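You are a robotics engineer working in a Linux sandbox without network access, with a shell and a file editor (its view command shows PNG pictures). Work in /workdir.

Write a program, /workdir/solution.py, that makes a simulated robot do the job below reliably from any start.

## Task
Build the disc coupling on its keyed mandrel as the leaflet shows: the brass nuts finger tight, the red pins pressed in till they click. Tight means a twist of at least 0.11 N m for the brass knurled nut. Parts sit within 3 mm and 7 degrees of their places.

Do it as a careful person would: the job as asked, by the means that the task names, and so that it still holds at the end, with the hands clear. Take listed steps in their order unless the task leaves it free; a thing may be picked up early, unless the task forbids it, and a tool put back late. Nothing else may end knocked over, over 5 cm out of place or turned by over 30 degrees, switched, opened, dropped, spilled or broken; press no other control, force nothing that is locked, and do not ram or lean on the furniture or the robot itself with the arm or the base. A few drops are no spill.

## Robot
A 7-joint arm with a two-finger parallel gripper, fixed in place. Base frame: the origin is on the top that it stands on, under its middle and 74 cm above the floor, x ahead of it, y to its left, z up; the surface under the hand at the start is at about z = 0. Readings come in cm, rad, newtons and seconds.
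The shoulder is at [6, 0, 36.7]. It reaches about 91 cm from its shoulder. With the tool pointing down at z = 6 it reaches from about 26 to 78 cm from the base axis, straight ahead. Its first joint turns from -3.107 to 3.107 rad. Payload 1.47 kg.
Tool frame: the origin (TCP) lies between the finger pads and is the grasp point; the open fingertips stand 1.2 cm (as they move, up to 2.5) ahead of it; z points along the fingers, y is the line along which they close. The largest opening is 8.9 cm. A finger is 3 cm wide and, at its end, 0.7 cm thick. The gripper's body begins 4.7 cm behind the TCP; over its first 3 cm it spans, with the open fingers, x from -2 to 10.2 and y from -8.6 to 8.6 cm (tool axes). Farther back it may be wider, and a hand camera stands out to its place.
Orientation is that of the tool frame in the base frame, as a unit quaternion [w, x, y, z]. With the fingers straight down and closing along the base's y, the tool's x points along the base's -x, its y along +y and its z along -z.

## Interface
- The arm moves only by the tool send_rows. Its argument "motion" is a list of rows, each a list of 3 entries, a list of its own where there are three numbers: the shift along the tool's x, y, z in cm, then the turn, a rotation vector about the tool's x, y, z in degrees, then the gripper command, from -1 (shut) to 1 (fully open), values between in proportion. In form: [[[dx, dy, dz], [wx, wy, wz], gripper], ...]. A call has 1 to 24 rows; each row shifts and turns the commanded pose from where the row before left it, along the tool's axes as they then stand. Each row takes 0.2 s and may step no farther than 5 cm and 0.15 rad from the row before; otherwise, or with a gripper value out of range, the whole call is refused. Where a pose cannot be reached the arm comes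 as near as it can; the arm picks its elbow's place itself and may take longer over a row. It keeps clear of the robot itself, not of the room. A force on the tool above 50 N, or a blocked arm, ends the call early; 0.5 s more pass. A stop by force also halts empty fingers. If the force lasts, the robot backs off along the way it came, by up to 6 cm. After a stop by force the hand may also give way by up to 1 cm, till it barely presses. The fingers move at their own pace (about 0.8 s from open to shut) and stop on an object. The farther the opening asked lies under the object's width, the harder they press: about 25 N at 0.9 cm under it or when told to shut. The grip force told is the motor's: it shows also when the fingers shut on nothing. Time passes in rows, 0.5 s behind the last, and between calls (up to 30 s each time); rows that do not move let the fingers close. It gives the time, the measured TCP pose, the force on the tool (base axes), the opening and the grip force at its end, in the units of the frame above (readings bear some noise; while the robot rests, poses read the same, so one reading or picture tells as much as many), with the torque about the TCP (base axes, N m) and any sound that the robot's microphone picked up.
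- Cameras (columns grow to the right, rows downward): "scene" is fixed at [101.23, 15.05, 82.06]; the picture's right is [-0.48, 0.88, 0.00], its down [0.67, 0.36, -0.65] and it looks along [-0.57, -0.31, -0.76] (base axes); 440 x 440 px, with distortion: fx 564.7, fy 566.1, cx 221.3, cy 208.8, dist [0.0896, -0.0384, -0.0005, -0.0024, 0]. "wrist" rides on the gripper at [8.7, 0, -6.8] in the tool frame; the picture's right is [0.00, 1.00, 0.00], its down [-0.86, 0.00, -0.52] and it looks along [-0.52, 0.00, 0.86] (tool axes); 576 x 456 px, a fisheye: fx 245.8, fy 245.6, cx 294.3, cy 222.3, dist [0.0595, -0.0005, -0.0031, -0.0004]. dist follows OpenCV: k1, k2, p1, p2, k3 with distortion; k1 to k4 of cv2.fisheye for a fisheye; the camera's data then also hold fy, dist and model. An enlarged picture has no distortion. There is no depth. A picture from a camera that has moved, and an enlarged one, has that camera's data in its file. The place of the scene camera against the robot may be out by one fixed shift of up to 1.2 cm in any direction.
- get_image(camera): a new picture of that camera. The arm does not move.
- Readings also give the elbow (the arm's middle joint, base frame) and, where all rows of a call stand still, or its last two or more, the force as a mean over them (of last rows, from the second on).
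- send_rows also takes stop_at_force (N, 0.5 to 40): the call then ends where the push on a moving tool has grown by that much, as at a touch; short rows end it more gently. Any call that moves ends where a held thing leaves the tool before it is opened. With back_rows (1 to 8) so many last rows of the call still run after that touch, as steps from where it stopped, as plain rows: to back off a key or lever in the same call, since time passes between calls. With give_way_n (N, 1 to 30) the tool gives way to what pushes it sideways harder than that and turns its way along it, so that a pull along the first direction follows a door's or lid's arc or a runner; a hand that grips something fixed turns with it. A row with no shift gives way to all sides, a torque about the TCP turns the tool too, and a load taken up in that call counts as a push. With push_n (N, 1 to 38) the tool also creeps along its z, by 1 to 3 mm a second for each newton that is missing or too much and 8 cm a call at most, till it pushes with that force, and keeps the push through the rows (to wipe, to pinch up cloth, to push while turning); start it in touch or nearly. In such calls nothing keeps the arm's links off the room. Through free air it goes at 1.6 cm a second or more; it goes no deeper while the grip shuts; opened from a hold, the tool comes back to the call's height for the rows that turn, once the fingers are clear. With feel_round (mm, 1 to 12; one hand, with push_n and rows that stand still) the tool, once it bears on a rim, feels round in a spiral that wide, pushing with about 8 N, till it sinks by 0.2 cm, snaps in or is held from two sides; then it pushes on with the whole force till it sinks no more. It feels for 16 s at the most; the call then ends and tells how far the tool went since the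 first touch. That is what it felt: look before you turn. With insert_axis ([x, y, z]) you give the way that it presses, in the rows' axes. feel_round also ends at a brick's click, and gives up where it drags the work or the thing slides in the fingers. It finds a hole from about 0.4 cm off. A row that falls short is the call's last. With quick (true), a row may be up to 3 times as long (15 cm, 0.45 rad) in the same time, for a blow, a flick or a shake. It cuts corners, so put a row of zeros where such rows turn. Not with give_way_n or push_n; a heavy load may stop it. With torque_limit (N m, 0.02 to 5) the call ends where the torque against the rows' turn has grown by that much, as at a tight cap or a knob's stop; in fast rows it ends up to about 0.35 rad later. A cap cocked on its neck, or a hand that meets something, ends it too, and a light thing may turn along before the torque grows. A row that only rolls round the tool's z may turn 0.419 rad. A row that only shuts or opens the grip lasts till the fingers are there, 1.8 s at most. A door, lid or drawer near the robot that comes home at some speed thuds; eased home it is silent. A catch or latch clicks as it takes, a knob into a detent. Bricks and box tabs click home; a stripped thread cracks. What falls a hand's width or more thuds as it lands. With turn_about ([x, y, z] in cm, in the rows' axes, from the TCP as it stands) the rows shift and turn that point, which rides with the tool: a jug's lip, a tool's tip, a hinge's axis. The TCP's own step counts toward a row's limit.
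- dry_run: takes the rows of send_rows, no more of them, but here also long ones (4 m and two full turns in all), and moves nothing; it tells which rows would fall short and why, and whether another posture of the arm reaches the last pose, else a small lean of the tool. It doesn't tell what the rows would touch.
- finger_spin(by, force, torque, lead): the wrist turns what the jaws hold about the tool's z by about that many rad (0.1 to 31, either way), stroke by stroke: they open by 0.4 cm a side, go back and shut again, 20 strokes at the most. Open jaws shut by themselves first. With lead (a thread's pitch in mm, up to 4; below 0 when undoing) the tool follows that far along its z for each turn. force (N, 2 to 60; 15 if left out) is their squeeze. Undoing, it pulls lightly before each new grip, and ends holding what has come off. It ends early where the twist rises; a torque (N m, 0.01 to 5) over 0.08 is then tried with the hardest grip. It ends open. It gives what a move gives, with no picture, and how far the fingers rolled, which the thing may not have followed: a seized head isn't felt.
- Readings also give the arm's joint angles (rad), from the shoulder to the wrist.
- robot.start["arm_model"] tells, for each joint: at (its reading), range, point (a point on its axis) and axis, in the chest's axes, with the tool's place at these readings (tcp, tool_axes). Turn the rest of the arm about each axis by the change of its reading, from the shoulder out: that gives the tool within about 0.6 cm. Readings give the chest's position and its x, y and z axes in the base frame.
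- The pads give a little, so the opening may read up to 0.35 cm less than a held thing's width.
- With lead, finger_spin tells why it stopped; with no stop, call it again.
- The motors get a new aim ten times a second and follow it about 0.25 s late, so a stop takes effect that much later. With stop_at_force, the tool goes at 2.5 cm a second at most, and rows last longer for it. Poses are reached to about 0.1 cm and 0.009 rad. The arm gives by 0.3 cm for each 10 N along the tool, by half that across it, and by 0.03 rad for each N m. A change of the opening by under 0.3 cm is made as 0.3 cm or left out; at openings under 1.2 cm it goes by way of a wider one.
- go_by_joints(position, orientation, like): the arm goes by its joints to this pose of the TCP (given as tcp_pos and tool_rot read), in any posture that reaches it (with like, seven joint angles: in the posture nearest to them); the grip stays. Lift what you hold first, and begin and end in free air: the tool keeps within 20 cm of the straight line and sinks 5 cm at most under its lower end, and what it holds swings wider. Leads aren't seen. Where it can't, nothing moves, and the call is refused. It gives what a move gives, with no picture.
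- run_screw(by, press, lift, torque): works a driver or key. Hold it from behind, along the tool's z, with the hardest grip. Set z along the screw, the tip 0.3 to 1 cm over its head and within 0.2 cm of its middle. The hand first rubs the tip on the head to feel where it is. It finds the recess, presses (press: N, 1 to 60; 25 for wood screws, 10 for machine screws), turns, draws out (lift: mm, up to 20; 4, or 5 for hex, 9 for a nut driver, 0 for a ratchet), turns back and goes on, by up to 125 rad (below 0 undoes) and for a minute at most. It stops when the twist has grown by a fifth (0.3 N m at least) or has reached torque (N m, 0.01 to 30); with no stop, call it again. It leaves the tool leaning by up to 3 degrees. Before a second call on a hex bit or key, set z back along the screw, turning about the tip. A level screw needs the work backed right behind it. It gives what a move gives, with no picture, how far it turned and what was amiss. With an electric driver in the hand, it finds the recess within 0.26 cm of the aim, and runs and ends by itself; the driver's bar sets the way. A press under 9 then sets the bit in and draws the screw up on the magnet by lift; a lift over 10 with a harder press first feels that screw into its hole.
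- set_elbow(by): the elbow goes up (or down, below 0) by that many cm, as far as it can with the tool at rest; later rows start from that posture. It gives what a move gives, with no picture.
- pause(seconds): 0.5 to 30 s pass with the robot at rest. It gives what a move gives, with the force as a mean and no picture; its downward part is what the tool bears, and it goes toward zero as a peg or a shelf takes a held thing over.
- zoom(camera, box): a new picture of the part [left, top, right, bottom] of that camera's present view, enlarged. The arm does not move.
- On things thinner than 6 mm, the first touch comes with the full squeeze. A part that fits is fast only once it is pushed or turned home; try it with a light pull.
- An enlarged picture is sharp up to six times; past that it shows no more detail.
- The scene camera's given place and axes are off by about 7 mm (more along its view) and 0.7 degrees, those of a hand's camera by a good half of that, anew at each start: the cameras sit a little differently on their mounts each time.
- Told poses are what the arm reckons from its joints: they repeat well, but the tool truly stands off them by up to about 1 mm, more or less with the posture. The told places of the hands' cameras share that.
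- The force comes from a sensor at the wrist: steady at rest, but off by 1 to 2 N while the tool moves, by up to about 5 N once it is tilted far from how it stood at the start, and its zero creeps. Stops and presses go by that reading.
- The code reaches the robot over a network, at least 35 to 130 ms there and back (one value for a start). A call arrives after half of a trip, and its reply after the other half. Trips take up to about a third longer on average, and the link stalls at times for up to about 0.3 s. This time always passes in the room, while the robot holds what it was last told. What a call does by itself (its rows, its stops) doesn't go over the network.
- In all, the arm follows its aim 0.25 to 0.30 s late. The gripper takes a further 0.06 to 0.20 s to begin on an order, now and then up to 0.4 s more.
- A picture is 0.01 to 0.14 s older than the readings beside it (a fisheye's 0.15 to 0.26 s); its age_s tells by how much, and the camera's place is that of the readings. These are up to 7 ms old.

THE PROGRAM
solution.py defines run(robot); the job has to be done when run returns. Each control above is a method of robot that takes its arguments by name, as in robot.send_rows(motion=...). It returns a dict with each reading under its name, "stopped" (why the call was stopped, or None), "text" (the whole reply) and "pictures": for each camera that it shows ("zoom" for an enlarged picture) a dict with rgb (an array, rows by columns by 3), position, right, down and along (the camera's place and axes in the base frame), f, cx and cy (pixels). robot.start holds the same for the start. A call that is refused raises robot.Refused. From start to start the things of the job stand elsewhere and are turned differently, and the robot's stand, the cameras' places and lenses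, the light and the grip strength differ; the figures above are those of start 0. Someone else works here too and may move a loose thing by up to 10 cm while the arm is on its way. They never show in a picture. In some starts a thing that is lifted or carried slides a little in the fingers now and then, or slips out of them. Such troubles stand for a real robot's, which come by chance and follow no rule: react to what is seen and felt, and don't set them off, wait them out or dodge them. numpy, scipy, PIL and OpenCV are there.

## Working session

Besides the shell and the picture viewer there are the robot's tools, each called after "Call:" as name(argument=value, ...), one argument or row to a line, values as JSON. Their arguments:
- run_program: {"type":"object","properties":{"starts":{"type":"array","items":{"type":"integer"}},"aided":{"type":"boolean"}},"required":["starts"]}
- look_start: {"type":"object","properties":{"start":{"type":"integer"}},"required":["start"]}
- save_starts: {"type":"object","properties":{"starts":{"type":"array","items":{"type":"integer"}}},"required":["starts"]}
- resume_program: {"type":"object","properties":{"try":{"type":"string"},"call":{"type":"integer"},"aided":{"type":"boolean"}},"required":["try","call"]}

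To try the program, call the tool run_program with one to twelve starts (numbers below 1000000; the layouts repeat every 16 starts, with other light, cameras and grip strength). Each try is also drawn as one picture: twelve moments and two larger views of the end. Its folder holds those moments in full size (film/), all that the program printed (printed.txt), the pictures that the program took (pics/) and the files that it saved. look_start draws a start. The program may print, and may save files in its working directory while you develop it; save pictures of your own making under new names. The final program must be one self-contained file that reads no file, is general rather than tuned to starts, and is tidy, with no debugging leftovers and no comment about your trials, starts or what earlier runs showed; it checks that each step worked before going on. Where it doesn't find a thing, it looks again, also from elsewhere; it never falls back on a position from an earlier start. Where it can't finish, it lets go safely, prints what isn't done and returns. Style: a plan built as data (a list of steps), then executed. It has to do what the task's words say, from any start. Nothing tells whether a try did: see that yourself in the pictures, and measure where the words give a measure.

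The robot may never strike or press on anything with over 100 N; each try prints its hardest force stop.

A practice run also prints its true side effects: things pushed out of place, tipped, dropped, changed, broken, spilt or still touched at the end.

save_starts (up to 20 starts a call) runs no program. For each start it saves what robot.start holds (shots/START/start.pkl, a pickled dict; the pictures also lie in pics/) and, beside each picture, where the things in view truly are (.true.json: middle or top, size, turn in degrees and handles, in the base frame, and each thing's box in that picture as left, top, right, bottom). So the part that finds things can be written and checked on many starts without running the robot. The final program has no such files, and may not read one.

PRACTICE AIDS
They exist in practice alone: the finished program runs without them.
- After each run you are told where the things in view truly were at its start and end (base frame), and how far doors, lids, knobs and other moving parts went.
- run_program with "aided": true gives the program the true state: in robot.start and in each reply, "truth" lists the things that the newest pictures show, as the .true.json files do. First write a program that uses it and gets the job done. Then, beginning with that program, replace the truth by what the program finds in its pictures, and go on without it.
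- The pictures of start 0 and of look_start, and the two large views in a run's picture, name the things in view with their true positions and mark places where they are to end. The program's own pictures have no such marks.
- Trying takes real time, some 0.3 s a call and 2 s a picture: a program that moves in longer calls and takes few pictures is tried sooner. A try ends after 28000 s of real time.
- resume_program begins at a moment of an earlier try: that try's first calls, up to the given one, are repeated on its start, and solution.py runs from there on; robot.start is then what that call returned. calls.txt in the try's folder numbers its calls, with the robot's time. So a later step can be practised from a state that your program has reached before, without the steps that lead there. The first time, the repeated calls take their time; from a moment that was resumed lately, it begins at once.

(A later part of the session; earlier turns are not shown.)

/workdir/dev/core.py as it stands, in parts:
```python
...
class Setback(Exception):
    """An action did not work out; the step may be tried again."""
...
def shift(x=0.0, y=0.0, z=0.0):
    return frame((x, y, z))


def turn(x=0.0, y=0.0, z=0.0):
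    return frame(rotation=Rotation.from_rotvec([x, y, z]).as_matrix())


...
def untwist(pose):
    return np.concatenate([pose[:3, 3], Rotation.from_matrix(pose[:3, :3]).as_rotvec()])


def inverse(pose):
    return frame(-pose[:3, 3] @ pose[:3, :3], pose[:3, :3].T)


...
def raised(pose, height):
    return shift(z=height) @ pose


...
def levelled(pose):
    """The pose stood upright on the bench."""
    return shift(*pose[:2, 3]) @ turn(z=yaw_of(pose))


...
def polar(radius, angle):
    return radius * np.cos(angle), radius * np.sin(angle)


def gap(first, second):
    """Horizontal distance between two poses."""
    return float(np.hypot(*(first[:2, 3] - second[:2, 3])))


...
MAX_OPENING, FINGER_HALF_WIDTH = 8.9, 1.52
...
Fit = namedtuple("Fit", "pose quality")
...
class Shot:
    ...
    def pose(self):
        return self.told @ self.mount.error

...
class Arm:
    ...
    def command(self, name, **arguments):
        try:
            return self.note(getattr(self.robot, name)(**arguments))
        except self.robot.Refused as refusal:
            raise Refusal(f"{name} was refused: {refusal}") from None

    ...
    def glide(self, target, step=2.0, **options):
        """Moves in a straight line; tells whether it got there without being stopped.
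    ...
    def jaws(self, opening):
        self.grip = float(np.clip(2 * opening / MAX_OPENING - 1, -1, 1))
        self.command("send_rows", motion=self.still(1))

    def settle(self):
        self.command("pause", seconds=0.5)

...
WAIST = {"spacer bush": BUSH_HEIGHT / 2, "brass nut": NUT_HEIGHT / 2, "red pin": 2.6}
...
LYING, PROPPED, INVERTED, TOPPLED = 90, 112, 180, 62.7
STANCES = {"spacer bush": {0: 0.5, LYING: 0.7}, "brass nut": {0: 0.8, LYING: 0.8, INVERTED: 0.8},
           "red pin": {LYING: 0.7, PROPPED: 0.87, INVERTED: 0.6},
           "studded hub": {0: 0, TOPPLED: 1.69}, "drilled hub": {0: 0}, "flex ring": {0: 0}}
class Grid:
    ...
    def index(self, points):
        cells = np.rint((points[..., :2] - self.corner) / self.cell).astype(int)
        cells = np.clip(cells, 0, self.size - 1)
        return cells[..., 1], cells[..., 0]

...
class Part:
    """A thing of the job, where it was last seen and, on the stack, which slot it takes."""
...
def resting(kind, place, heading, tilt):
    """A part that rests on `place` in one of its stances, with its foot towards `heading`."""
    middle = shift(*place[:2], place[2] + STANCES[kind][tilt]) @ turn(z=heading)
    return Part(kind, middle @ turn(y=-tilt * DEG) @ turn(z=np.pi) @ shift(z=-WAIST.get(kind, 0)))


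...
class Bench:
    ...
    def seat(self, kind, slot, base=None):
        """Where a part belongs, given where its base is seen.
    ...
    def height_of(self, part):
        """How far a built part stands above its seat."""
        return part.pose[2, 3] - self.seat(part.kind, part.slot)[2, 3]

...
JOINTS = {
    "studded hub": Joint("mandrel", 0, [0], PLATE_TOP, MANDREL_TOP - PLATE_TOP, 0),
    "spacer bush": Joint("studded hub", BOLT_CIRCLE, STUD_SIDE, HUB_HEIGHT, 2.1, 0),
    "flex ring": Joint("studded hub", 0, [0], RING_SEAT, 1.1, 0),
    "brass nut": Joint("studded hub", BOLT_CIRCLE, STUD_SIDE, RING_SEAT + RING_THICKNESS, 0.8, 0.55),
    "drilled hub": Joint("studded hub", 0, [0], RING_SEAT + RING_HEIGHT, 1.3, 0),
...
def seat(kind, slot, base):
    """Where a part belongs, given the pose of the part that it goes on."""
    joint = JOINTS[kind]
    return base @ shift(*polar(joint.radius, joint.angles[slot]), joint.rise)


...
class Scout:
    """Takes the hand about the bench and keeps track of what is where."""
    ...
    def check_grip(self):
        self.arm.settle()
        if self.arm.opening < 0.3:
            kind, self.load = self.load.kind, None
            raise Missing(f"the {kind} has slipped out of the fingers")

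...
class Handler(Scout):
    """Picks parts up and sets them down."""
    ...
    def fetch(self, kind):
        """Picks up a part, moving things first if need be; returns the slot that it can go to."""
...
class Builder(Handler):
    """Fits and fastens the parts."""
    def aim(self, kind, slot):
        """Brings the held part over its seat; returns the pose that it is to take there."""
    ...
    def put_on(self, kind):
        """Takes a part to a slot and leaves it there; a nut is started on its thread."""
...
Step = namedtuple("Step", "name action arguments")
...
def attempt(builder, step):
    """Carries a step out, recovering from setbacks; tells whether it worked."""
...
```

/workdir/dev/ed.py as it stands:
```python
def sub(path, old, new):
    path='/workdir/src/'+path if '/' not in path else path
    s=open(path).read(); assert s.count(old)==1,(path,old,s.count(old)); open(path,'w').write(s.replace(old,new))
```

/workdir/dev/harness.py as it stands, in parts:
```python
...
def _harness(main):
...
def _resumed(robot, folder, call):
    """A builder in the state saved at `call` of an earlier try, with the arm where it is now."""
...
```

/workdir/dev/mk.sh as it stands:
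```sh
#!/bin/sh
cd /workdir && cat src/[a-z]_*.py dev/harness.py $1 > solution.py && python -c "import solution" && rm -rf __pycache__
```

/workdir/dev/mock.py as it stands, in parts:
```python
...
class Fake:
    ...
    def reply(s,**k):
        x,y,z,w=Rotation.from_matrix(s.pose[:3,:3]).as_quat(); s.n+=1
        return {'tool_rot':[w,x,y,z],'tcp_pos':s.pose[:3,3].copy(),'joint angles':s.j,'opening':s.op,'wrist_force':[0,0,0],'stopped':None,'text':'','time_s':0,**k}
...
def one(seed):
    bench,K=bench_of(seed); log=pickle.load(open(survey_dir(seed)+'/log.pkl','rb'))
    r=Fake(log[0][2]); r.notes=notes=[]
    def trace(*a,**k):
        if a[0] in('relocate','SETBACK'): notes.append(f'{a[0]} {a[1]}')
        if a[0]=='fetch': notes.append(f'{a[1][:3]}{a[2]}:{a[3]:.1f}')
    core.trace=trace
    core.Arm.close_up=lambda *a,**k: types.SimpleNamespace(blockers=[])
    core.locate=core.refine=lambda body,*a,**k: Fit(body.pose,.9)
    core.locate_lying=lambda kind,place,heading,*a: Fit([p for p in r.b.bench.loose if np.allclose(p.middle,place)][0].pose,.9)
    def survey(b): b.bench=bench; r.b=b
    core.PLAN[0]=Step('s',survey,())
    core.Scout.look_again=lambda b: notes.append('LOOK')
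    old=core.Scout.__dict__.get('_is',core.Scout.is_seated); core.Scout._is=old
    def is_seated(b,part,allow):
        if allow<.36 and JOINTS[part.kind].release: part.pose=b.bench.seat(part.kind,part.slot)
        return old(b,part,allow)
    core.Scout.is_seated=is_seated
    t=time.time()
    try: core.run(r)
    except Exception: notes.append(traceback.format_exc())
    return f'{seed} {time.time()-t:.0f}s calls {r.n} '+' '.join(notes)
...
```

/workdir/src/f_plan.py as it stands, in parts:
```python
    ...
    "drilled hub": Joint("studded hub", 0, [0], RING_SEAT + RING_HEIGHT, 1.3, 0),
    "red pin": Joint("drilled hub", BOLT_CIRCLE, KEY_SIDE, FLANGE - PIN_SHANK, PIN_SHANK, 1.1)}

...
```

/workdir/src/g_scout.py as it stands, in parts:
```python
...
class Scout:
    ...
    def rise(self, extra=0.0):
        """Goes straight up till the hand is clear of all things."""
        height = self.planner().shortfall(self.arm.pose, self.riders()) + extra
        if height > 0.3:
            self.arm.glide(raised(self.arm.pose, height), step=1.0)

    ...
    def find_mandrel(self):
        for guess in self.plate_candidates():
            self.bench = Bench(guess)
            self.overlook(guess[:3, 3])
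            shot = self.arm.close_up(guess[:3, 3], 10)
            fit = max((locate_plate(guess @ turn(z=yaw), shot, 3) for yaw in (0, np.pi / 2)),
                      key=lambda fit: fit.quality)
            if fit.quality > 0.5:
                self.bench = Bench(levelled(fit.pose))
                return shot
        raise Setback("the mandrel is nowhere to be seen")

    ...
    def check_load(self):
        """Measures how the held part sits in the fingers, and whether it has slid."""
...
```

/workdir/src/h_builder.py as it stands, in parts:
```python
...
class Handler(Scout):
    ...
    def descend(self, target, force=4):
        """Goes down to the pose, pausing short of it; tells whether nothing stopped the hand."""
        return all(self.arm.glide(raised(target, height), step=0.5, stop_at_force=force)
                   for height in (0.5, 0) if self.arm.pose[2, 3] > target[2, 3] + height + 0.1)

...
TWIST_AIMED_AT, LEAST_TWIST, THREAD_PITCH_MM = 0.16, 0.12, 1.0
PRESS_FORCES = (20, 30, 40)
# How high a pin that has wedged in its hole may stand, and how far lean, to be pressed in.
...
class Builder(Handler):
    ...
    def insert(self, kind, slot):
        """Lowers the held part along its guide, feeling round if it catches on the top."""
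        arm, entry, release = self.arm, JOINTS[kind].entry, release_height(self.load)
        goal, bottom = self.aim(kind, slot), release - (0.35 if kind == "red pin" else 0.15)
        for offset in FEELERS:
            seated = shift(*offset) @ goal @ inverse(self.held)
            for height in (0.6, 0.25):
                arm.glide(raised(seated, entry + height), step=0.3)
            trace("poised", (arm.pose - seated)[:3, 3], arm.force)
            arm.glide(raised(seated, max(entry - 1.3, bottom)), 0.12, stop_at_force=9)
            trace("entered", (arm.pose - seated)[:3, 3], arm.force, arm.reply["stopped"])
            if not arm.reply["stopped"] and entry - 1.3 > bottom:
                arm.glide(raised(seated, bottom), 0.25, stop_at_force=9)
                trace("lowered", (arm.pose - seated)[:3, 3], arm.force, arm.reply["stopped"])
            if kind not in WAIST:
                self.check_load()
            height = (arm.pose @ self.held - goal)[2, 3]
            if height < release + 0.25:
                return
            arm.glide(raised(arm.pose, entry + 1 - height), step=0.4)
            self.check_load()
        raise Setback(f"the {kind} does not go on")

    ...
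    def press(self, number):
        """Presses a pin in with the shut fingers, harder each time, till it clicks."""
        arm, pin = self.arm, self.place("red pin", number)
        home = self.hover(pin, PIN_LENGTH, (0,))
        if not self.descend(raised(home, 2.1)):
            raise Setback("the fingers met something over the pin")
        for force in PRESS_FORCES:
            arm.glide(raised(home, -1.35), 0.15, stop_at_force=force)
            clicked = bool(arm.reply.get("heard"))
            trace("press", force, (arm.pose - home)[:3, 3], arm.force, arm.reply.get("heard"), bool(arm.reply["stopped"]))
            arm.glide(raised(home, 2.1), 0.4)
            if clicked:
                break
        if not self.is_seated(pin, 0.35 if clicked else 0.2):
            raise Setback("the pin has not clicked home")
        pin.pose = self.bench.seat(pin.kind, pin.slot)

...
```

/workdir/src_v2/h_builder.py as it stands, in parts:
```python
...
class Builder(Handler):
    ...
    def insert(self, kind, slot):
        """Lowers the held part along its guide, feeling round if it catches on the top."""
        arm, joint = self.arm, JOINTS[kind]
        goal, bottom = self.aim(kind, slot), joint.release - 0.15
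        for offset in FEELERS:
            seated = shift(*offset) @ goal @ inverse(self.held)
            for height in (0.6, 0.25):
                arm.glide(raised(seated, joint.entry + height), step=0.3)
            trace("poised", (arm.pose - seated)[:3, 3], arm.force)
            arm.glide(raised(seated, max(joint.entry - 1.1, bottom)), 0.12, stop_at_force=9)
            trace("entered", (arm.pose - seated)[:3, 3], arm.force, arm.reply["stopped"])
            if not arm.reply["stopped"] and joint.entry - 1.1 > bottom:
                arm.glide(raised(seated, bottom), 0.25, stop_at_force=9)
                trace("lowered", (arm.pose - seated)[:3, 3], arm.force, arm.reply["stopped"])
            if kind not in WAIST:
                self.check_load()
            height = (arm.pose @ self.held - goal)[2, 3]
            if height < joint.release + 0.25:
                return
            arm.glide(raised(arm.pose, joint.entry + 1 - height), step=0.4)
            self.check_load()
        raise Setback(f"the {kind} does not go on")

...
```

View /workdir/pics/a.png

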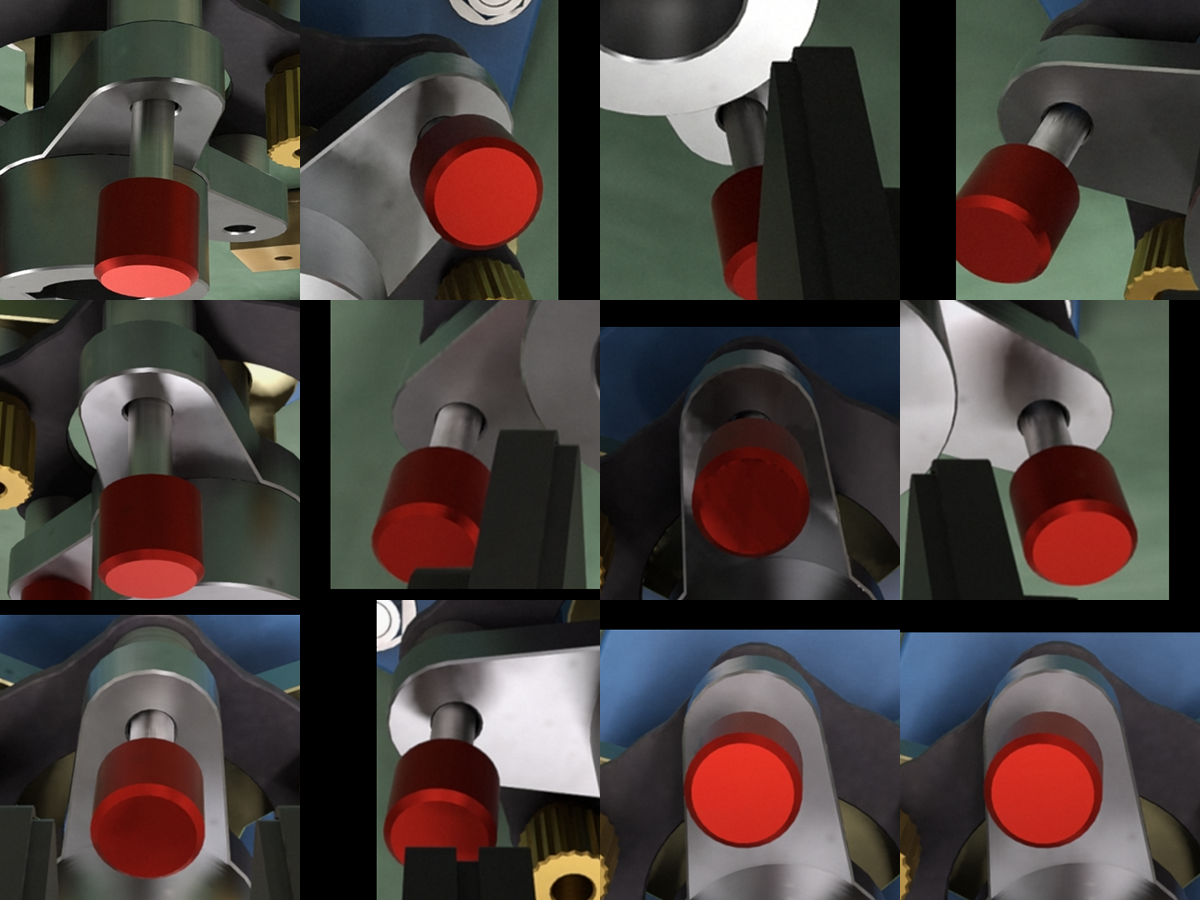

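```bash
cd /workdir/dev; python - <<'E'
from ed import sub
sub('g_scout.py','''            if fit.quality > 0.5:
                part.pose = raised(part.pose, fit.pose[2, 3] - seen[2, 3])
                return True''','''            rise = fit.pose[2, 3] - seen[2, 3]
            if fit.quality > 0.55 and self.bench.height_of(part) + rise > -0.4:
                part.pose = raised(part.pose, rise)
                return True''')
E
cat > t8.py <<'E'


def main(robot):
    b, step = _resumed(robot, "015_start6", 455)
    arm, bench = b.arm, b.bench
    bench.loose.remove(min(bench.loose, key=lambda p: np.linalg.norm(p.middle - [49.74, 68.28, 0.7])))
    bench.built.append(Part("red pin", raised(bench.seat("red pin", 2), 1.5), 2))
    attempt(b, Step("press", Builder.press, (2,)))
    slot = b.fetch("red pin")
    goal = b.aim("red pin", slot)
    print("tool", arm.pose[:3, :3].round(2).tolist())
    for r, a in [(0, 0)] + [(r, a) for r in (0.07, 0.14) for a in np.arange(4) * np.pi / 2] + [(0, 0)]:
        seated = shift(*polar(r, a)) @ goal @ inverse(b.held)
        for height in (0.6, 0.25):
            arm.glide(raised(seated, 2 + height), step=0.3)
        f0 = arm.force
        arm.glide(raised(seated, 0.75), 0.12, stop_at_force=9)
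        line = f"{np.round(polar(r, a), 2)} -> {(arm.pose - goal @ inverse(b.held))[:3, 3].round(2)} {(arm.force - f0).round(1)} {bool(arm.reply['stopped'])}"
        if 1.12 < (arm.pose - seated)[2, 3] < 1.7:
            for k in range(7):
                arm.glide(shift(*polar(0.15, k * np.pi / 3), 1.0) @ seated, 0.15)
                line += f" | {(arm.pose - seated)[2, 3]:.2f} {(arm.force - f0)[2]:.0f}"
        print(line)
        arm.glide(raised(seated, 3), step=0.4)
        old = b.held
        b.check_load()
        print("    slid", untwist(inverse(old) @ b.held).round(2))
    b.rise()


run = _harness(main)
E
cd ..; sh dev/mk.sh dev/t8.py
```

```text
(no output)
```

Call:
resume_program(
  try="015_start6",
  call=521,
  aided=true,
)

```text
start 6: the program ran to its end; ended at 1529 s after 169 calls; force stops 0; side effects: none; picture: runs/017_start6/film.png
truly, at the start (base frame, cm): studded hub middle [36.9, 63.5, 2.5], turned -175.0 degrees; bushed flex ring middle [12.5, 53.3, 0.7], turned -57.0 degrees; drilled hub middle [19.0, 70.6, 1.4], turned 59.0 degrees; spacer bush middle [24.9, 63.5, 0.5], turned -154.0 degrees; spacer bush middle [30.2, 46.3, 0.5], turned -133.0 degrees; spacer bush middle [19.1, 46.0, 0.5], turned -93.0 degrees; brass knurled nut middle [23.7, 41.7, 0.8], turned 176.0 degrees; red drive pin middle [32.3, 73.1, 0.7], turned -5.0 degrees; brass knurled nut middle [-7.4, 57.3, 0.8], turned 124.0 degrees; red drive pin middle [7.3, 65.9, 0.7], turned 93.0 degrees; brass knurled nut middle [19.1, 34.4, 0.8], turned 6.0 degrees; red drive pin middle [50.2, 67.4, 0.7], turned -65.0 degrees; nut block middle [7.6, 39.8, 0.5], turned 45.0 degrees; cylinder barrel middle [0.1, 32.4, 3.2], turned 45.0 degrees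; front cap middle [-3.3, 23.8, 1.6], turned 33.0 degrees; blue wiper ring middle [-10.5, 30.3, 0.5], turned -135.0 degrees
truly, at the end (base frame, cm): studded hub middle [25.6, 55.7, 3.5], turned 45.0 degrees; bushed flex ring middle [26.3, 55.0, 5.4], turned -76.0 degrees; drilled hub middle [26.9, 54.4, 7.5], turned 44.0 degrees; spacer bush middle [25.2, 51.3, 4.3], turned 154.0 degrees; spacer bush middle [23.6, 57.8, 4.3], turned -69.0 degrees; brass knurled nut middle [29.9, 56.0, 5.9], turned 117.0 degrees; red drive pin middle [10.7, 58.5, 0.7], turned 173.0 degrees; brass knurled nut middle [25.3, 51.4, 5.9], turned 68.0 degrees; red drive pin middle [28.9, 52.3, 6.6], turned -18.0 degrees; brass knurled nut middle [23.6, 57.7, 5.9], turned 46.0 degrees; red drive pin middle [22.6, 54.1, 6.6], turned 147.0 degrees; nut block middle [7.6, 39.8, 0.5], turned 45.0 degrees; leaflet middle [6.9, 86.7, 13.3], turned 39.0 degrees; front cap middle [-3.3, 23.8, 1.6], turned 33.0 degrees; pin block middle [41.5, 73.8, 1.2], turned 45.0 degrees
Traceback (most recent call last):
  File "solution.py", line 2188, in run
    main(logged)
    ~~~~^^^^^^^^
  File "solution.py", line 2219, in main
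    slot = b.fetch("red pin")
  File "solution.py", line 1927, in fetch
    raise Missing(f"no {kind} can be taken hold of")
<run_path>.Missing: no red pin can be taken hold of

cpu 23.8 calls 170
```

```bash
cd /workdir; cut -c1-170 runs/017_start6/trace.txt | head -60
```

```text
6 stack drilled hub 0.84 [-0.06 -0.02 0.01 -0.001 -0.003 -0.006]
9 HEARD snap
9 press 20 [-0.01 0.07 0.02] [0.20 -0.50 1.40] snap True
13 stack drilled hub 0.65 [-0.05 0.00 0.08 -0.001 -0.003 -0.029]
13 sighting red pin 0.70 [0.00 -0.01 -1.40 0.005 -0.003 0.000] height 0.10
13 relocate red pin [32.36 74.05 0.70]
18 pinpoint red pin 0.79 [0.10 -0.03 -0.00] 90 90
21 at grasp [-0.01 0.01 -0.03 0.001 -0.002 0.002] [0.00 -0.80 0.30]
22 shut 1.36 1.40 [-0.07 -0.59 0.34]
23 lifted [-0.10 -0.70 -0.30] 1.36
30 set down red pin [0.04 -0.03 -0.09] [0.40 -0.20 0.60] stopped in row 1: the force on the tool changed by as much as was asked; the commanded pose now lies on the row's
33 relocate red pin [10.57 57.44 0.70]
40 pinpoint red pin 0.78 [-0.12 0.03 -0.00] 90 90
43 at grasp [0.07 0.01 0.05 -0.002 0.000 -0.000] [0.10 -0.30 -0.30]
44 shut 1.36 1.40 [-0.04 -0.33 -0.38]
45 lifted [-0.10 -0.40 -0.60] 1.36
49 REFUSED go_by_joints it found no way there; nothing moved
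58 set down red pin [0.04 0.02 -0.02] [-0.40 -0.70 0.50] stopped in row 2: the force on the tool changed by as much as was asked; the commanded pose now lies on the row's
61 relocate red pin [10.57 57.51 0.70]
65 pinpoint red pin 0.80 [-0.09 0.00 0.00] 90 90
68 at grasp [0.10 0.02 -0.05 0.000 0.004 0.003] [-0.40 -0.80 0.20]
69 shut 1.36 1.40 [-0.39 -0.92 0.57]
70 lifted [-0.40 -1.00 -0.10] 1.36
76 set down red pin [-0.00 -0.03 -0.00] [-0.10 -1.00 0.70] stopped in row 1: the force on the tool changed by as much as was asked; the commanded pose now lies on the row
79 relocate red pin [10.52 56.67 0.70]
83 pinpoint red pin 0.81 [-0.03 0.03 0.00] 90 90
86 at grasp [0.09 0.03 0.01 -0.001 -0.000 -0.000] [-0.30 -0.70 0.20]
87 shut 1.36 1.40 [-0.22 -0.89 0.32]
88 lifted [-0.50 -0.60 -0.30] 1.36
94 set down red pin [0.01 -0.05 -0.00] [-0.30 -0.90 0.80] stopped in row 1: the force on the tool changed by as much as was asked; the commanded pose now lies on the row'
97 relocate red pin [10.55 55.83 0.70]
101 pinpoint red pin 0.80 [-0.05 0.04 -0.00] 90 90
104 at grasp [-0.00 -0.05 -0.06 -0.003 -0.003 0.003] [-0.30 -0.70 0.30]
105 shut 1.40 1.40 [-0.17 -0.78 0.36]
106 lifted [-0.40 -0.70 -0.10] 1.40
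112 set down red pin [-0.03 -0.01 -0.00] [-0.40 -0.80 0.70] stopped in row 2: the force on the tool changed by as much as was asked; the commanded pose now lies on the ro
115 relocate red pin [10.10 54.67 0.70]
119 pinpoint red pin 0.83 [0.04 0.00 0.00] 90 90
122 at grasp [0.04 0.04 0.08 0.001 -0.001 -0.002] [-0.20 -0.70 0.00]
123 shut 1.36 1.40 [-0.16 -0.65 0.12]
124 lifted [-0.20 -0.80 -0.20] 1.36
130 set down red pin [0.02 -0.02 0.01] [-0.20 -0.70 0.30] stopped in row 1: the force on the tool changed by as much as was asked; the commanded pose now lies on the row'
133 relocate red pin [10.15 53.85 0.70]
137 pinpoint red pin 0.83 [-0.08 0.01 0.00] 90 90
140 at grasp [0.03 0.03 0.02 -0.003 -0.001 0.003] [-0.10 -0.70 0.00]
141 shut 1.36 1.40 [-0.15 -0.71 0.25]
142 lifted [0.00 -0.60 -0.10] 1.36
148 set down red pin [-0.00 -0.02 0.00] [-0.20 -0.80 0.50] stopped in row 2: the force on the tool changed by as much as was asked; the commanded pose now lies on the row
151 relocate red pin [10.94 58.65 0.70]
155 pinpoint red pin 0.82 [-0.03 0.04 0.00] 90 90
158 at grasp [0.05 0.05 0.00 0.003 -0.003 -0.000] [-0.20 -0.70 0.10]
159 shut 1.36 1.40 [-0.19 -0.67 0.19]
160 lifted [-0.20 -0.80 -0.10] 1.36
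166 set down red pin [0.01 0.00 0.02] [0.10 -0.90 0.50] stopped in row 1: the force on the tool changed by as much as was asked; the commanded pose now lies on the row's 
```

```bash
cd /workdir/dev; cat > t8.py <<'E'


def experiment(b):
    arm = b.arm
    slot = b.fetch("red pin")
    goal = b.aim("red pin", slot)
    print("tool", arm.pose[:3, :3].round(2).tolist())
    for r, a in [(0, 0)] + [(r, a) for r in (0.07, 0.14) for a in np.arange(4) * np.pi / 2] + [(0, 0)]:
        seated = shift(*polar(r, a)) @ goal @ inverse(b.held)
        for height in (0.6, 0.25):
            arm.glide(raised(seated, 2 + height), step=0.3)
        f0 = arm.force
        arm.glide(raised(seated, 0.75), 0.12, stop_at_force=9)
        line = f"{np.round(polar(r, a), 2)} -> {(arm.pose - goal @ inverse(b.held))[:3, 3].round(2)} {(arm.force - f0).round(1)} {bool(arm.reply['stopped'])}"
        if 1.12 < (arm.pose - seated)[2, 3] < 1.7:
            for k in range(7):
                arm.glide(shift(*polar(0.15, k * np.pi / 3), 1.0) @ seated, 0.15)
                line += f" | {(arm.pose - seated)[2, 3]:.2f} {(arm.force - f0)[2]:.0f}"
        print(line)
        arm.glide(raised(seated, 3), step=0.4)
        old = b.held
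        b.check_load()
        print("    slid", untwist(inverse(old) @ b.held).round(2))
    b.rise()
    b.fetch = lambda kind: slot
    b.put_on("red pin")
    del b.fetch


def main(robot):
    b, step = _resumed(robot, "015_start6", 455)
    arm, bench = b.arm, b.bench
    bench.loose.remove(min(bench.loose, key=lambda p: np.linalg.norm(p.middle - [49.74, 68.28, 0.7])))
    bench.loose.append(Part("red pin", raised(bench.seat("red pin", 2), 1.5), 2))
    for n in (2, 3):
        experiment(b)
        attempt(b, Step("press", Builder.press, (n,)))
    b.rise()


run = _harness(main)
E
cd ..; sh dev/mk.sh dev/t8.py
```

```text
(no output)
```

Call:
resume_program(
  try="015_start6",
  call=521,
  aided=true,
)

```text
start 6: the program ran to its end; ended at 1634 s after 257 calls; force stops 1, the hardest at 50 N; side effects: none; picture: runs/018_start6/film.png
truly, at the start (base frame, cm): studded hub middle [36.9, 63.5, 2.5], turned -175.0 degrees; bushed flex ring middle [12.5, 53.3, 0.7], turned -57.0 degrees; drilled hub middle [19.0, 70.6, 1.4], turned 59.0 degrees; spacer bush middle [24.9, 63.5, 0.5], turned -154.0 degrees; spacer bush middle [30.2, 46.3, 0.5], turned -133.0 degrees; spacer bush middle [19.1, 46.0, 0.5], turned -93.0 degrees; brass knurled nut middle [23.7, 41.7, 0.8], turned 176.0 degrees; red drive pin middle [32.3, 73.1, 0.7], turned -5.0 degrees; brass knurled nut middle [-7.4, 57.3, 0.8], turned 124.0 degrees; red drive pin middle [7.3, 65.9, 0.7], turned 93.0 degrees; brass knurled nut middle [19.1, 34.4, 0.8], turned 6.0 degrees; red drive pin middle [50.2, 67.4, 0.7], turned -65.0 degrees; nut block middle [7.6, 39.8, 0.5], turned 45.0 degrees; cylinder barrel middle [0.1, 32.4, 3.2], turned 45.0 degrees; front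 cap middle [-3.3, 23.8, 1.6], turned 33.0 degrees; blue wiper ring middle [-10.5, 30.3, 0.5], turned -135.0 degrees
truly, at the end (base frame, cm): studded hub middle [25.6, 55.7, 3.5], turned 43.0 degrees; bushed flex ring middle [26.3, 55.0, 5.4], turned -78.0 degrees; drilled hub middle [26.9, 54.3, 7.5], turned 42.0 degrees; spacer bush middle [23.7, 57.9, 4.3], turned -71.0 degrees; brass knurled nut middle [30.0, 55.9, 5.9], turned 115.0 degrees; red drive pin middle [22.6, 54.2, 6.6], turned 178.0 degrees; brass knurled nut middle [25.2, 51.4, 5.9], turned 66.0 degrees; red drive pin middle [28.8, 52.2, 6.6], turned -20.0 degrees; brass knurled nut middle [23.7, 57.8, 5.9], turned 45.0 degrees; red drive pin middle [27.5, 58.6, 6.6], turned 16.0 degrees; nut block middle [7.6, 39.8, 0.5], turned 45.0 degrees; pin block middle [41.5, 73.8, 1.2], turned 45.0 degrees; cylinder barrel middle [0.1, 32.4, 3.2], turned 45.0 degrees; leaflet middle [6.9, 86.7, 13.3], turned 39.0 degrees; front cap middle [-3.3, 23.8, 1.6], turned 33.0 degrees; blue wiper ring middle [-10.5, 30.3, 0.5], turned -135.0 degrees
tool [[0.24, 0.97, 0.01], [0.97, -0.24, -0.0], [-0.0, 0.01, -1.0]]
[0. 0.] -> [0.01 0.11 0.89] [0.5 1.1 2.4] False
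    slid [-0.01  0.03  0.02 -0.    0.    0.01]
[0.07 0.  ] -> [0.07 0.11 1.01] [-1.6 -0.6  3.8] False
    slid [-0.01 -0.03  0.    0.   -0.   -0.01]
[0.   0.07] -> [0.02 0.04 0.82] [ 0.5 -0.7  2.4] False
    slid [ 0.02  0.05 -0.    0.01 -0.    0.  ]
[-0.07  0.  ] -> [-0.06 -0.02  0.91] [0.4 0.  2.2] False
    slid [ 0.   -0.02 -0.01  0.01 -0.   -0.01]
[-0.   -0.07] -> [-0.03 -0.05  0.75] [ 0.1 -0.5  2.1] False
    slid [-0.03  0.03  0.    0.    0.    0.02]
[0.14 0.  ] -> [ 0.1  -0.    0.79] [-0.6 -0.6  2.3] False
    slid [ 0.08  0.01  0.01  0.   -0.   -0.03]
[0.   0.14] -> [0.05 0.26 1.23] [ 0.1 -1.7  7.8] False | 1.22 7 | 1.19 7 | 1.19 7 | 1.19 7 | 0.88 3 | 0.87 3 | 0.74 2
    slid [-0.    0.05  0.01  0.    0.    0.01]
[-0.14  0.  ] -> [-0.13  0.08  1.97] [0.6 0.3 0.9] True
    slid [ 0.07  0.19  0.02  0.07 -0.04  0.01]
[-0.   -0.14] -> [ 0.02 -0.12  0.98] [1.3 1.2 2.5] False
    slid [-0.13 -0.2   0.04 -0.07  0.04  0.01]
[0. 0.] -> [0.01 0.07 0.81] [-0.6 -1.1  2.5] False
    slid [ 0.03  0.08  0.01  0.04 -0.02  0.  ]
tool [[-0.84, 0.23, 0.48], [0.2, 0.97, -0.12], [-0.5, -0.0, -0.87]]
[0. 0.] -> [-0.    0.04  0.94] [0.3 0.  3.4] False
    slid [ 0.03 -0.01  0.03 -0.   -0.    0.01]
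[0.07 0.  ] -> [0.04 0.03 0.87] [-0.3 -1.1  2.9] False
    slid [-0.03  0.   -0.04 -0.   -0.    0.01]
[0.   0.07] -> [-0.02  0.08  0.8 ] [ 0.1 -1.1  2.7] False
    slid [ 0.02 -0.01  0.   -0.   -0.    0.  ]
[-0.07  0.  ] -> [-0.03  0.03  0.81] [0.5 0.  3. ] False
    slid [ 0.03  0.01 -0.    0.   -0.01 -0.  ]
[-0.   -0.07] -> [-0.05  0.01  0.84] [ 0.1 -0.9  2.7] False
    slid [ 0.03  0.01  0.   -0.   -0.01  0.  ]
[0.14 0.  ] -> [ 0.07 -0.03  0.86] [-2.9 -1.8  2.5] False
    slid [ 0.02 -0.03  0.02 -0.01  0.    0.01]
[0.   0.14] -> [0.04 0.19 2.01] [-0.1  0.   0.4] True
    slid [ 0.01 -0.    0.01 -0.01  0.    0.01]
[-0.14  0.  ] -> [-0.17  0.09  2.02] [ 0.1 -0.8  0.8] True
    slid [-0.02  0.   -0.01 -0.    0.    0.  ]
[-0.   -0.14] -> [ 0.01 -0.1   0.78] [ 1.7 -1.3  2.9] False
    slid [ 0.08  0.    0.02  0.01 -0.05 -0.02]
[0. 0.] -> [-0.03  0.04  0.85] [ 0.2 -0.5  2.8] False
    slid [ 0.04 -0.    0.   -0.01 -0.01  0.01]
cpu 25.1 calls 258
```

```bash
cd /workdir; grep -v -E " (held|stack)" runs/018_start6/trace.txt | cut -c1-230
```

```text
1 fetch red pin 1 1.43
7 pinpoint red pin 0.96 [-0.04 0.04 0.00] 0 0
10 at grasp [0.05 0.07 -0.00 -0.002 -0.000 -0.002] [0.10 -0.40 -0.10]
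11 shut 1.40 1.40 [0.16 -0.37 0.08]
12 lifted [-0.10 -0.50 -0.30] 1.40
103 poised [0.07 0.02 2.23] [0.00 -0.60 -0.20]
104 entered [-0.01 0.00 1.05] [0.00 -0.90 2.60] None
108 sighting red pin 0.84 [0.00 -0.01 -0.09 -0.020 -0.012 0.000] height 1.01
115 press 20 [0.08 0.08 0.64] [0.40 -1.00 0.60] None True
117 HEARD snap
117 press 30 [0.05 0.20 -0.09] [-2.10 -7.00 17.10] snap False
121 sighting red pin 0.83 [-0.01 0.01 -1.00 -0.008 -0.006 0.000] height 0.01
121 relocate red pin [32.36 74.05 0.70]
126 pinpoint red pin 0.83 [0.07 -0.05 -0.00] 90 90
129 at grasp [0.05 0.06 -0.00 0.003 0.001 -0.004] [0.30 -0.70 -0.30]
130 shut 1.36 1.40 [-0.32 -0.21 0.78]
131 lifted [-0.10 -0.60 -0.30] 1.36
138 set down red pin [-0.01 -0.02 -0.04] [0.20 -0.70 0.10] stopped in row 1: the force on the tool changed by as much as was asked; the commanded pose now lies on the row's line, as far along as the tool got [10.68 57.43 3.14]
141 fetch red pin 2 1.63
149 pinpoint red pin 0.82 [-0.19 0.07 -0.00] 90 90
152 at grasp [0.08 -0.03 0.04 -0.002 -0.001 -0.003] [0.30 -0.20 -0.60]
153 shut 1.36 1.40 [0.12 -0.15 -0.51]
154 lifted [-0.10 -0.30 -0.90] 1.36
239 poised [0.01 0.03 2.30] [0.00 -0.30 -0.60]
240 entered [-0.01 0.03 0.76] [-1.70 -0.40 2.00] None
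244 sighting red pin 0.98 [0.00 -0.00 -0.34 0.008 -0.011 0.000] height 0.76
251 press 20 [0.04 0.23 0.53] [0.20 -0.10 -0.10] None True
253 HEARD snap
253 STOPPED send_rows stopped in row 23: the force on the tool passed its limit at 50 N (the readings are from after the stop); the commanded pose is now the measured one [22.59, 54.17, 10.63] 0.00
253 press 30 [-0.01 0.17 0.00] [0.40 0.00 -0.40] snap True
257 sighting red pin 0.80 [0.00 -0.00 -0.74 0.003 -0.004 0.000] height 0.02
```

```bash
cd /workdir/dev; python lg.py 018_start6 114-118 250-254 | cut -c1-150; python - <<'E'
from ed import sub
sub('h_builder.py','''release - (0.35 if kind == "red pin" else 0.15)''','release - 0.15')
sub('f_plan.py','PIN_SHANK, 1.1)}','PIN_SHANK, 0.9)}')
sub('h_builder.py','''        if not self.descend(raised(home, 2.1)):
            raise Setback("the fingers met something over the pin")
        for force in PRESS_FORCES:
            arm.glide(raised(home, -1.35), 0.15, stop_at_force=force)
''','''        if not self.descend(raised(home, 2.1)):
            raise Setback("the fingers met something over the pin")
        for force in PRESS_FORCES:
            arm.glide(raised(home, 0.3), 0.15, stop_at_force=6)
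            trace("touch", (arm.pose - home)[:3, 3], arm.force, arm.reply.get("heard"), bool(arm.reply["stopped"]))
            arm.glide(raised(arm.aimed, -2.5), 0.11, stop_at_force=force)
''')
sub('h_builder.py','PRESS_FORCES = (20, 30, 40)','PRESS_FORCES = (24, 32, 40)')
E
python - <<'E'
s=open('/workdir/dev/mock.py').read()
a=s.index("    core.locate_lying="); b=s.index("    def survey(b)")
s=s[:a]+"""    core.identify=lambda *a,**k: Fit(None,0)
    import os
    mode=os.environ.get('FALL')
    if mode:
        rs=np.random.RandomState(seed)
        for p in bench.loose:
            if p.kind in STANCES and (p.kind in WAIST or p.kind=='studded hub') and p.tilt!=PROPPED and gap(p.pose,bench.mandrel.pose)>9:
                t=rs.choice([t for t in STANCES[p.kind] if t and t!=PROPPED]); p.pose=resting(p.kind,p.middle*[1,1,0],rs.rand()*6.28,float(t)).pose
    def look(b):
        notes.append('LOOK')
        p=b.bench.loose[-1]; p.pose=levelled(p.pose) if p.kind=='studded hub' else resting(p.kind,p.middle*[1,1,0],p.heading,90).pose
"""+s[b:]
s=s.replace("core.Scout.look_again=lambda b: notes.append('LOOK')","core.Scout.look_again=look").replace("def is_seated(b,part,allow):","def is_seated(b,part,allow,lean=0):").replace("return old(b,part,allow)","return old(b,part,allow,lean)")
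open('/workdir/dev/mock.py','w').write(s)
E
cat k8.py | head -20; FALL=1 OMP_NUM_THREADS=1 timeout 500 python mock.py 0 6 | cut -c1-1500
```

```text
114 send_rows {'motion': 2, 'stop_at_force': 4} 1427.3 [27.35, 58.68, 12.8] [0.1, -0.6, 0.1] [0.09, -0.03, -0.01] 0.0  
115 send_rows {'motion': 24, 'stop_at_force': 20} 1432.0 [27.36, 58.78, 11.29] [0.4, -1.0, 0.6] [0.09, 0.01, 0.0] 0.0 stopped in row 20: the force on 
116 send_rows {'motion': 4} 1433.4 [27.27, 58.65, 12.78] [-0.2, -0.4, 0.1] [0.06, -0.07, -0.01] 0.0  
117 send_rows {'motion': 24, 'stop_at_force': 30} 1438.8 [27.33, 58.9, 10.56] [-2.1, -7.0, 17.1] [-0.1, 0.02, -0.01] 0.0 heard: snap 
118 send_rows {'motion': 8} 1441.0 [27.25, 58.57, 12.46] [0.0, -0.8, -0.2] [0.12, -0.03, -0.01] 0.0  
250 send_rows {'motion': 2, 'stop_at_force': 4} 1618.9 [22.59, 54.03, 12.71] [0.3, -0.1, 0.2] [0.03, -0.01, 0.0] 0.0  
251 send_rows {'motion': 23, 'stop_at_force': 20} 1623.3 [22.64, 54.23, 11.16] [0.2, -0.1, -0.1] [0.04, 0.0, 0.01] 0.0 stopped in row 19: the force on
252 send_rows {'motion': 4} 1624.7 [22.56, 53.98, 12.76] [0.3, -0.4, -0.3] [0.07, 0.01, 0.0] 0.0  
253 send_rows {'motion': 24, 'stop_at_force': 30} 1629.8 [22.59, 54.17, 10.63] [0.4, 0.0, -0.4] [0.03, 0.01, 0.0] 0.0 heard: snap | stops so far: 1, t
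254 send_rows {'motion': 6} 1631.6 [22.6, 54.19, 12.67] [0.2, -0.3, -0.3] [0.06, 0.0, 0.0] 0.0 stops so far: 1, the hardest at 50 N 
from load import *
import time,sys
cal=pickle.load(open('cal.pkl','rb'))
def bench_of(s):
    log,shots,truth,m=load(survey_dir(s)); m.error=cal[s][1]
    f=f'bench{s}.pkl'; b=Bench(cal[s][0])
    if os.path.exists(f):
        b.tint,b.relief,b.open,L=pickle.load(open(f,'rb')); b.loose=[Part(*l) for l in L]
    else:
        b.take_stock([z for z in shots[1:13] if z.kind!='zoom'],[z for z in shots[1:13] if z.kind=='zoom'])
        pickle.dump((b.tint,b.relief,b.open,[(p.kind,p.pose) for p in b.loose]),open(f,'wb'))
    return b,Kinematics(log[0][2])
def check(s):
    b,K=bench_of(s); plate=b.mandrel.pose; out=[]; t=time.time(); done=[]
    for kind,n in (('studded hub',1),('spacer bush',3),('flex ring',1),('brass nut',3),('drilled hub',1),('red pin',3)):
        for slot,part in enumerate([p for p in b.loose if p.kind==kind][:n]):
            res=[]
            for parts in ([p for p in b.parts if p is not part and p not in done],[p for p in [b.mandrel]+b.loose if p is not part]):
                P=Planner(K,b,parts); G=grasps(part,yaw_of(plate))
                R=list(P.rank([g.pose for g in G],[(g.width,g.opening) for g in G],[g.cost for g in G]))
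fit the studded hub: the studded hub has been turned over and has to be found anew
start brass nut 3: the brass nut has been turned over and has to be found anew
insert red pin 3: the red pin has been turned over and has to be found anew
0 56s calls 488 relocate studded hub SETBACK the studded hub has been turned over and has to be found anew LOOK stu0:1.0 spa0:3.7 spa1:5.1 relocate spacer bush spa2:3.1 fle0:0.2 bra0:1.1 relocate brass nut bra1:1.4 relocate brass nut SETBACK the brass nut has been turned over and has to be found anew LOOK bra2:2.5 dri0:0.4 red0:4.1 relocate red pin red2:2.2 relocate red pin SETBACK the red pin has been turned over and has to be found anew LOOK red1:4.0
fit the studded hub: the studded hub has been turned over and has to be found anew
start brass nut 3: the brass nut has been turned over and has to be found anew
insert red pin 3: the red pin has been turned over and has to be found anew
6 82s calls 591 relocate spacer bush relocate studded hub SETBACK the studded hub has been turned over and has to be found anew LOOK stu0:1.0 spa0:2.9 spa2:3.0 spa1:4.7 fle0:0.3 bra0:3.5 relocate brass nut bra2:1.8 relocate brass nut SETBACK the brass nut has been turned over and has to be found anew LOOK relocate brass nut bra1:2.3 dri0:1.6 relocate red pin red0:1.2 relocate red pin red2:2.2 red1:1.4 relocate red pin relocate red pin SETBACK the red pin has been turned over and has to be found anew LOOK relocate red pin red2:1.7
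```

```bash
cd /workdir/dev; OMP_NUM_THREADS=1 timeout 570 python k5.py; cat > t9.py <<'E'


_pick, _dropped = Handler.pick, Counter()


def _clumsy(self, part, index, joints):
    staged = part.slot is not None
    _pick(self, part, index, joints)
    if not staged and not _dropped[part.kind] and any(p.kind == JOINTS[part.kind].base for p in self.bench.parts if p not in self.bench.loose):
        _dropped[part.kind] += 1
        arm = self.arm
        arm.glide(raised(arm.pose, 2))
        rows = arm.rows(arm.pose, raised(arm.pose, 2) @ turn(y=0.1), 1.0)
        wide = float(np.clip(2 * (arm.opening + 0.5) / MAX_OPENING - 1, -1, 1))
        with suppress(Refusal):
            arm.command("send_rows", motion=[[a, w, wide] for a, w, _ in rows])
        arm.aimed = arm.pose
        arm.settle()
        arm.jaws(0)
        trace("DROPPED", part.kind, (arm.pose @ self.held)[:3, 3])
        self.check_grip()


Handler.pick = _clumsy
E
cd ..; sh dev/mk.sh dev/t9.py
```

```text
0 [1, 1, 1, 3, 3, 3, 1, 1] 0.25 17.2s pin 0 pin -0 pin 0 dril -89 stud -90 flex 149
1 [1, 1, 1, 3, 3, 3, 1, 1] 0.24 16.6s pin 0 pin 0 pin -0 stud -90 flex 150 dril -90
2 [1, 1, 1, 3, 3, 3, 1, 1] 0.23 17.3s pin 0 pin 0 pin 0 stud -90 dril -90 flex 30
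3 [1, 1, 1, 3, 3, 3, 1, 1] 0.18 16.5s pin -0 pin 0 pin 0 stud -90 flex 150 dril -90
4 [1, 1, 1, 3, 3, 3, 1, 1] 0.12 18.1s pin 0 pin 0 FALSE red pin [ 43.5 -19.2   0.7] 0.4 pin -0 stud -90 dril -90 flex 150
5 [1, 1, 1, 3, 3, 3, 1, 1] 0.15 18.9s pin 0 pin -0 pin 0 dril -90 stud -90 flex -90
6 [1, 1, 1, 3, 3, 3, 1, 1] 0.12 18.4s pin 0 pin -0 FALSE red pin [49.8 67.3  0.7] 0.4 pin -0 stud -90 flex 150 dril -90
7 [1, 1, 1, 3, 3, 3, 1, 1] 0.13 18.6s pin -0 pin -0 pin -0 stud -90 flex -90 dril -90
8 [1, 1, 1, 3, 3, 3, 1, 1] 0.19 20.1s pin -0 pin -0 pin 3 stud -90 dril -89 flex -151
9 [1, 1, 1, 3, 3, 3, 1, 1] 0.19 20.1s FALSE red pin [21.3 15.7  0.7] 0.4 pin 0 pin 0 pin 0 stud -90 dril -90 flex 150
10 [1, 1, 1, 3, 3, 3, 1, 0] 0.24 18.8s pin 0 FALSE red pin [ 35.8 -26.7   0.7] 0.4 pin -0 pin 0 dril -90 stud -90 flex -90
11 [1, 1, 1, 3, 3, 3, 1, 1] 0.19 18.6s pin -0 pin 0 pin -0 flex 150 stud -90 dril -90
12 [1, 1, 1, 3, 3, 3, 1, 1] 0.15 19.0s pin 0 pin 0 pin 0 stud -90 dril -90 flex 150
13 [1, 1, 1, 3, 3, 3, 1, 1] 0.20 18.8s pin 0 pin -0 pin 0 stud -90 flex 30 dril -89
14 [1, 1, 1, 3, 3, 3, 1, 1] 0.14 17.7s pin 0 pin 0 pin 0 stud -90 flex 30 dril -90
15 [1, 1, 1, 3, 3, 3, 1, 1] 0.13 18.2s pin -0 pin -4 pin 0 stud -90 dril -90 flex 30
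```

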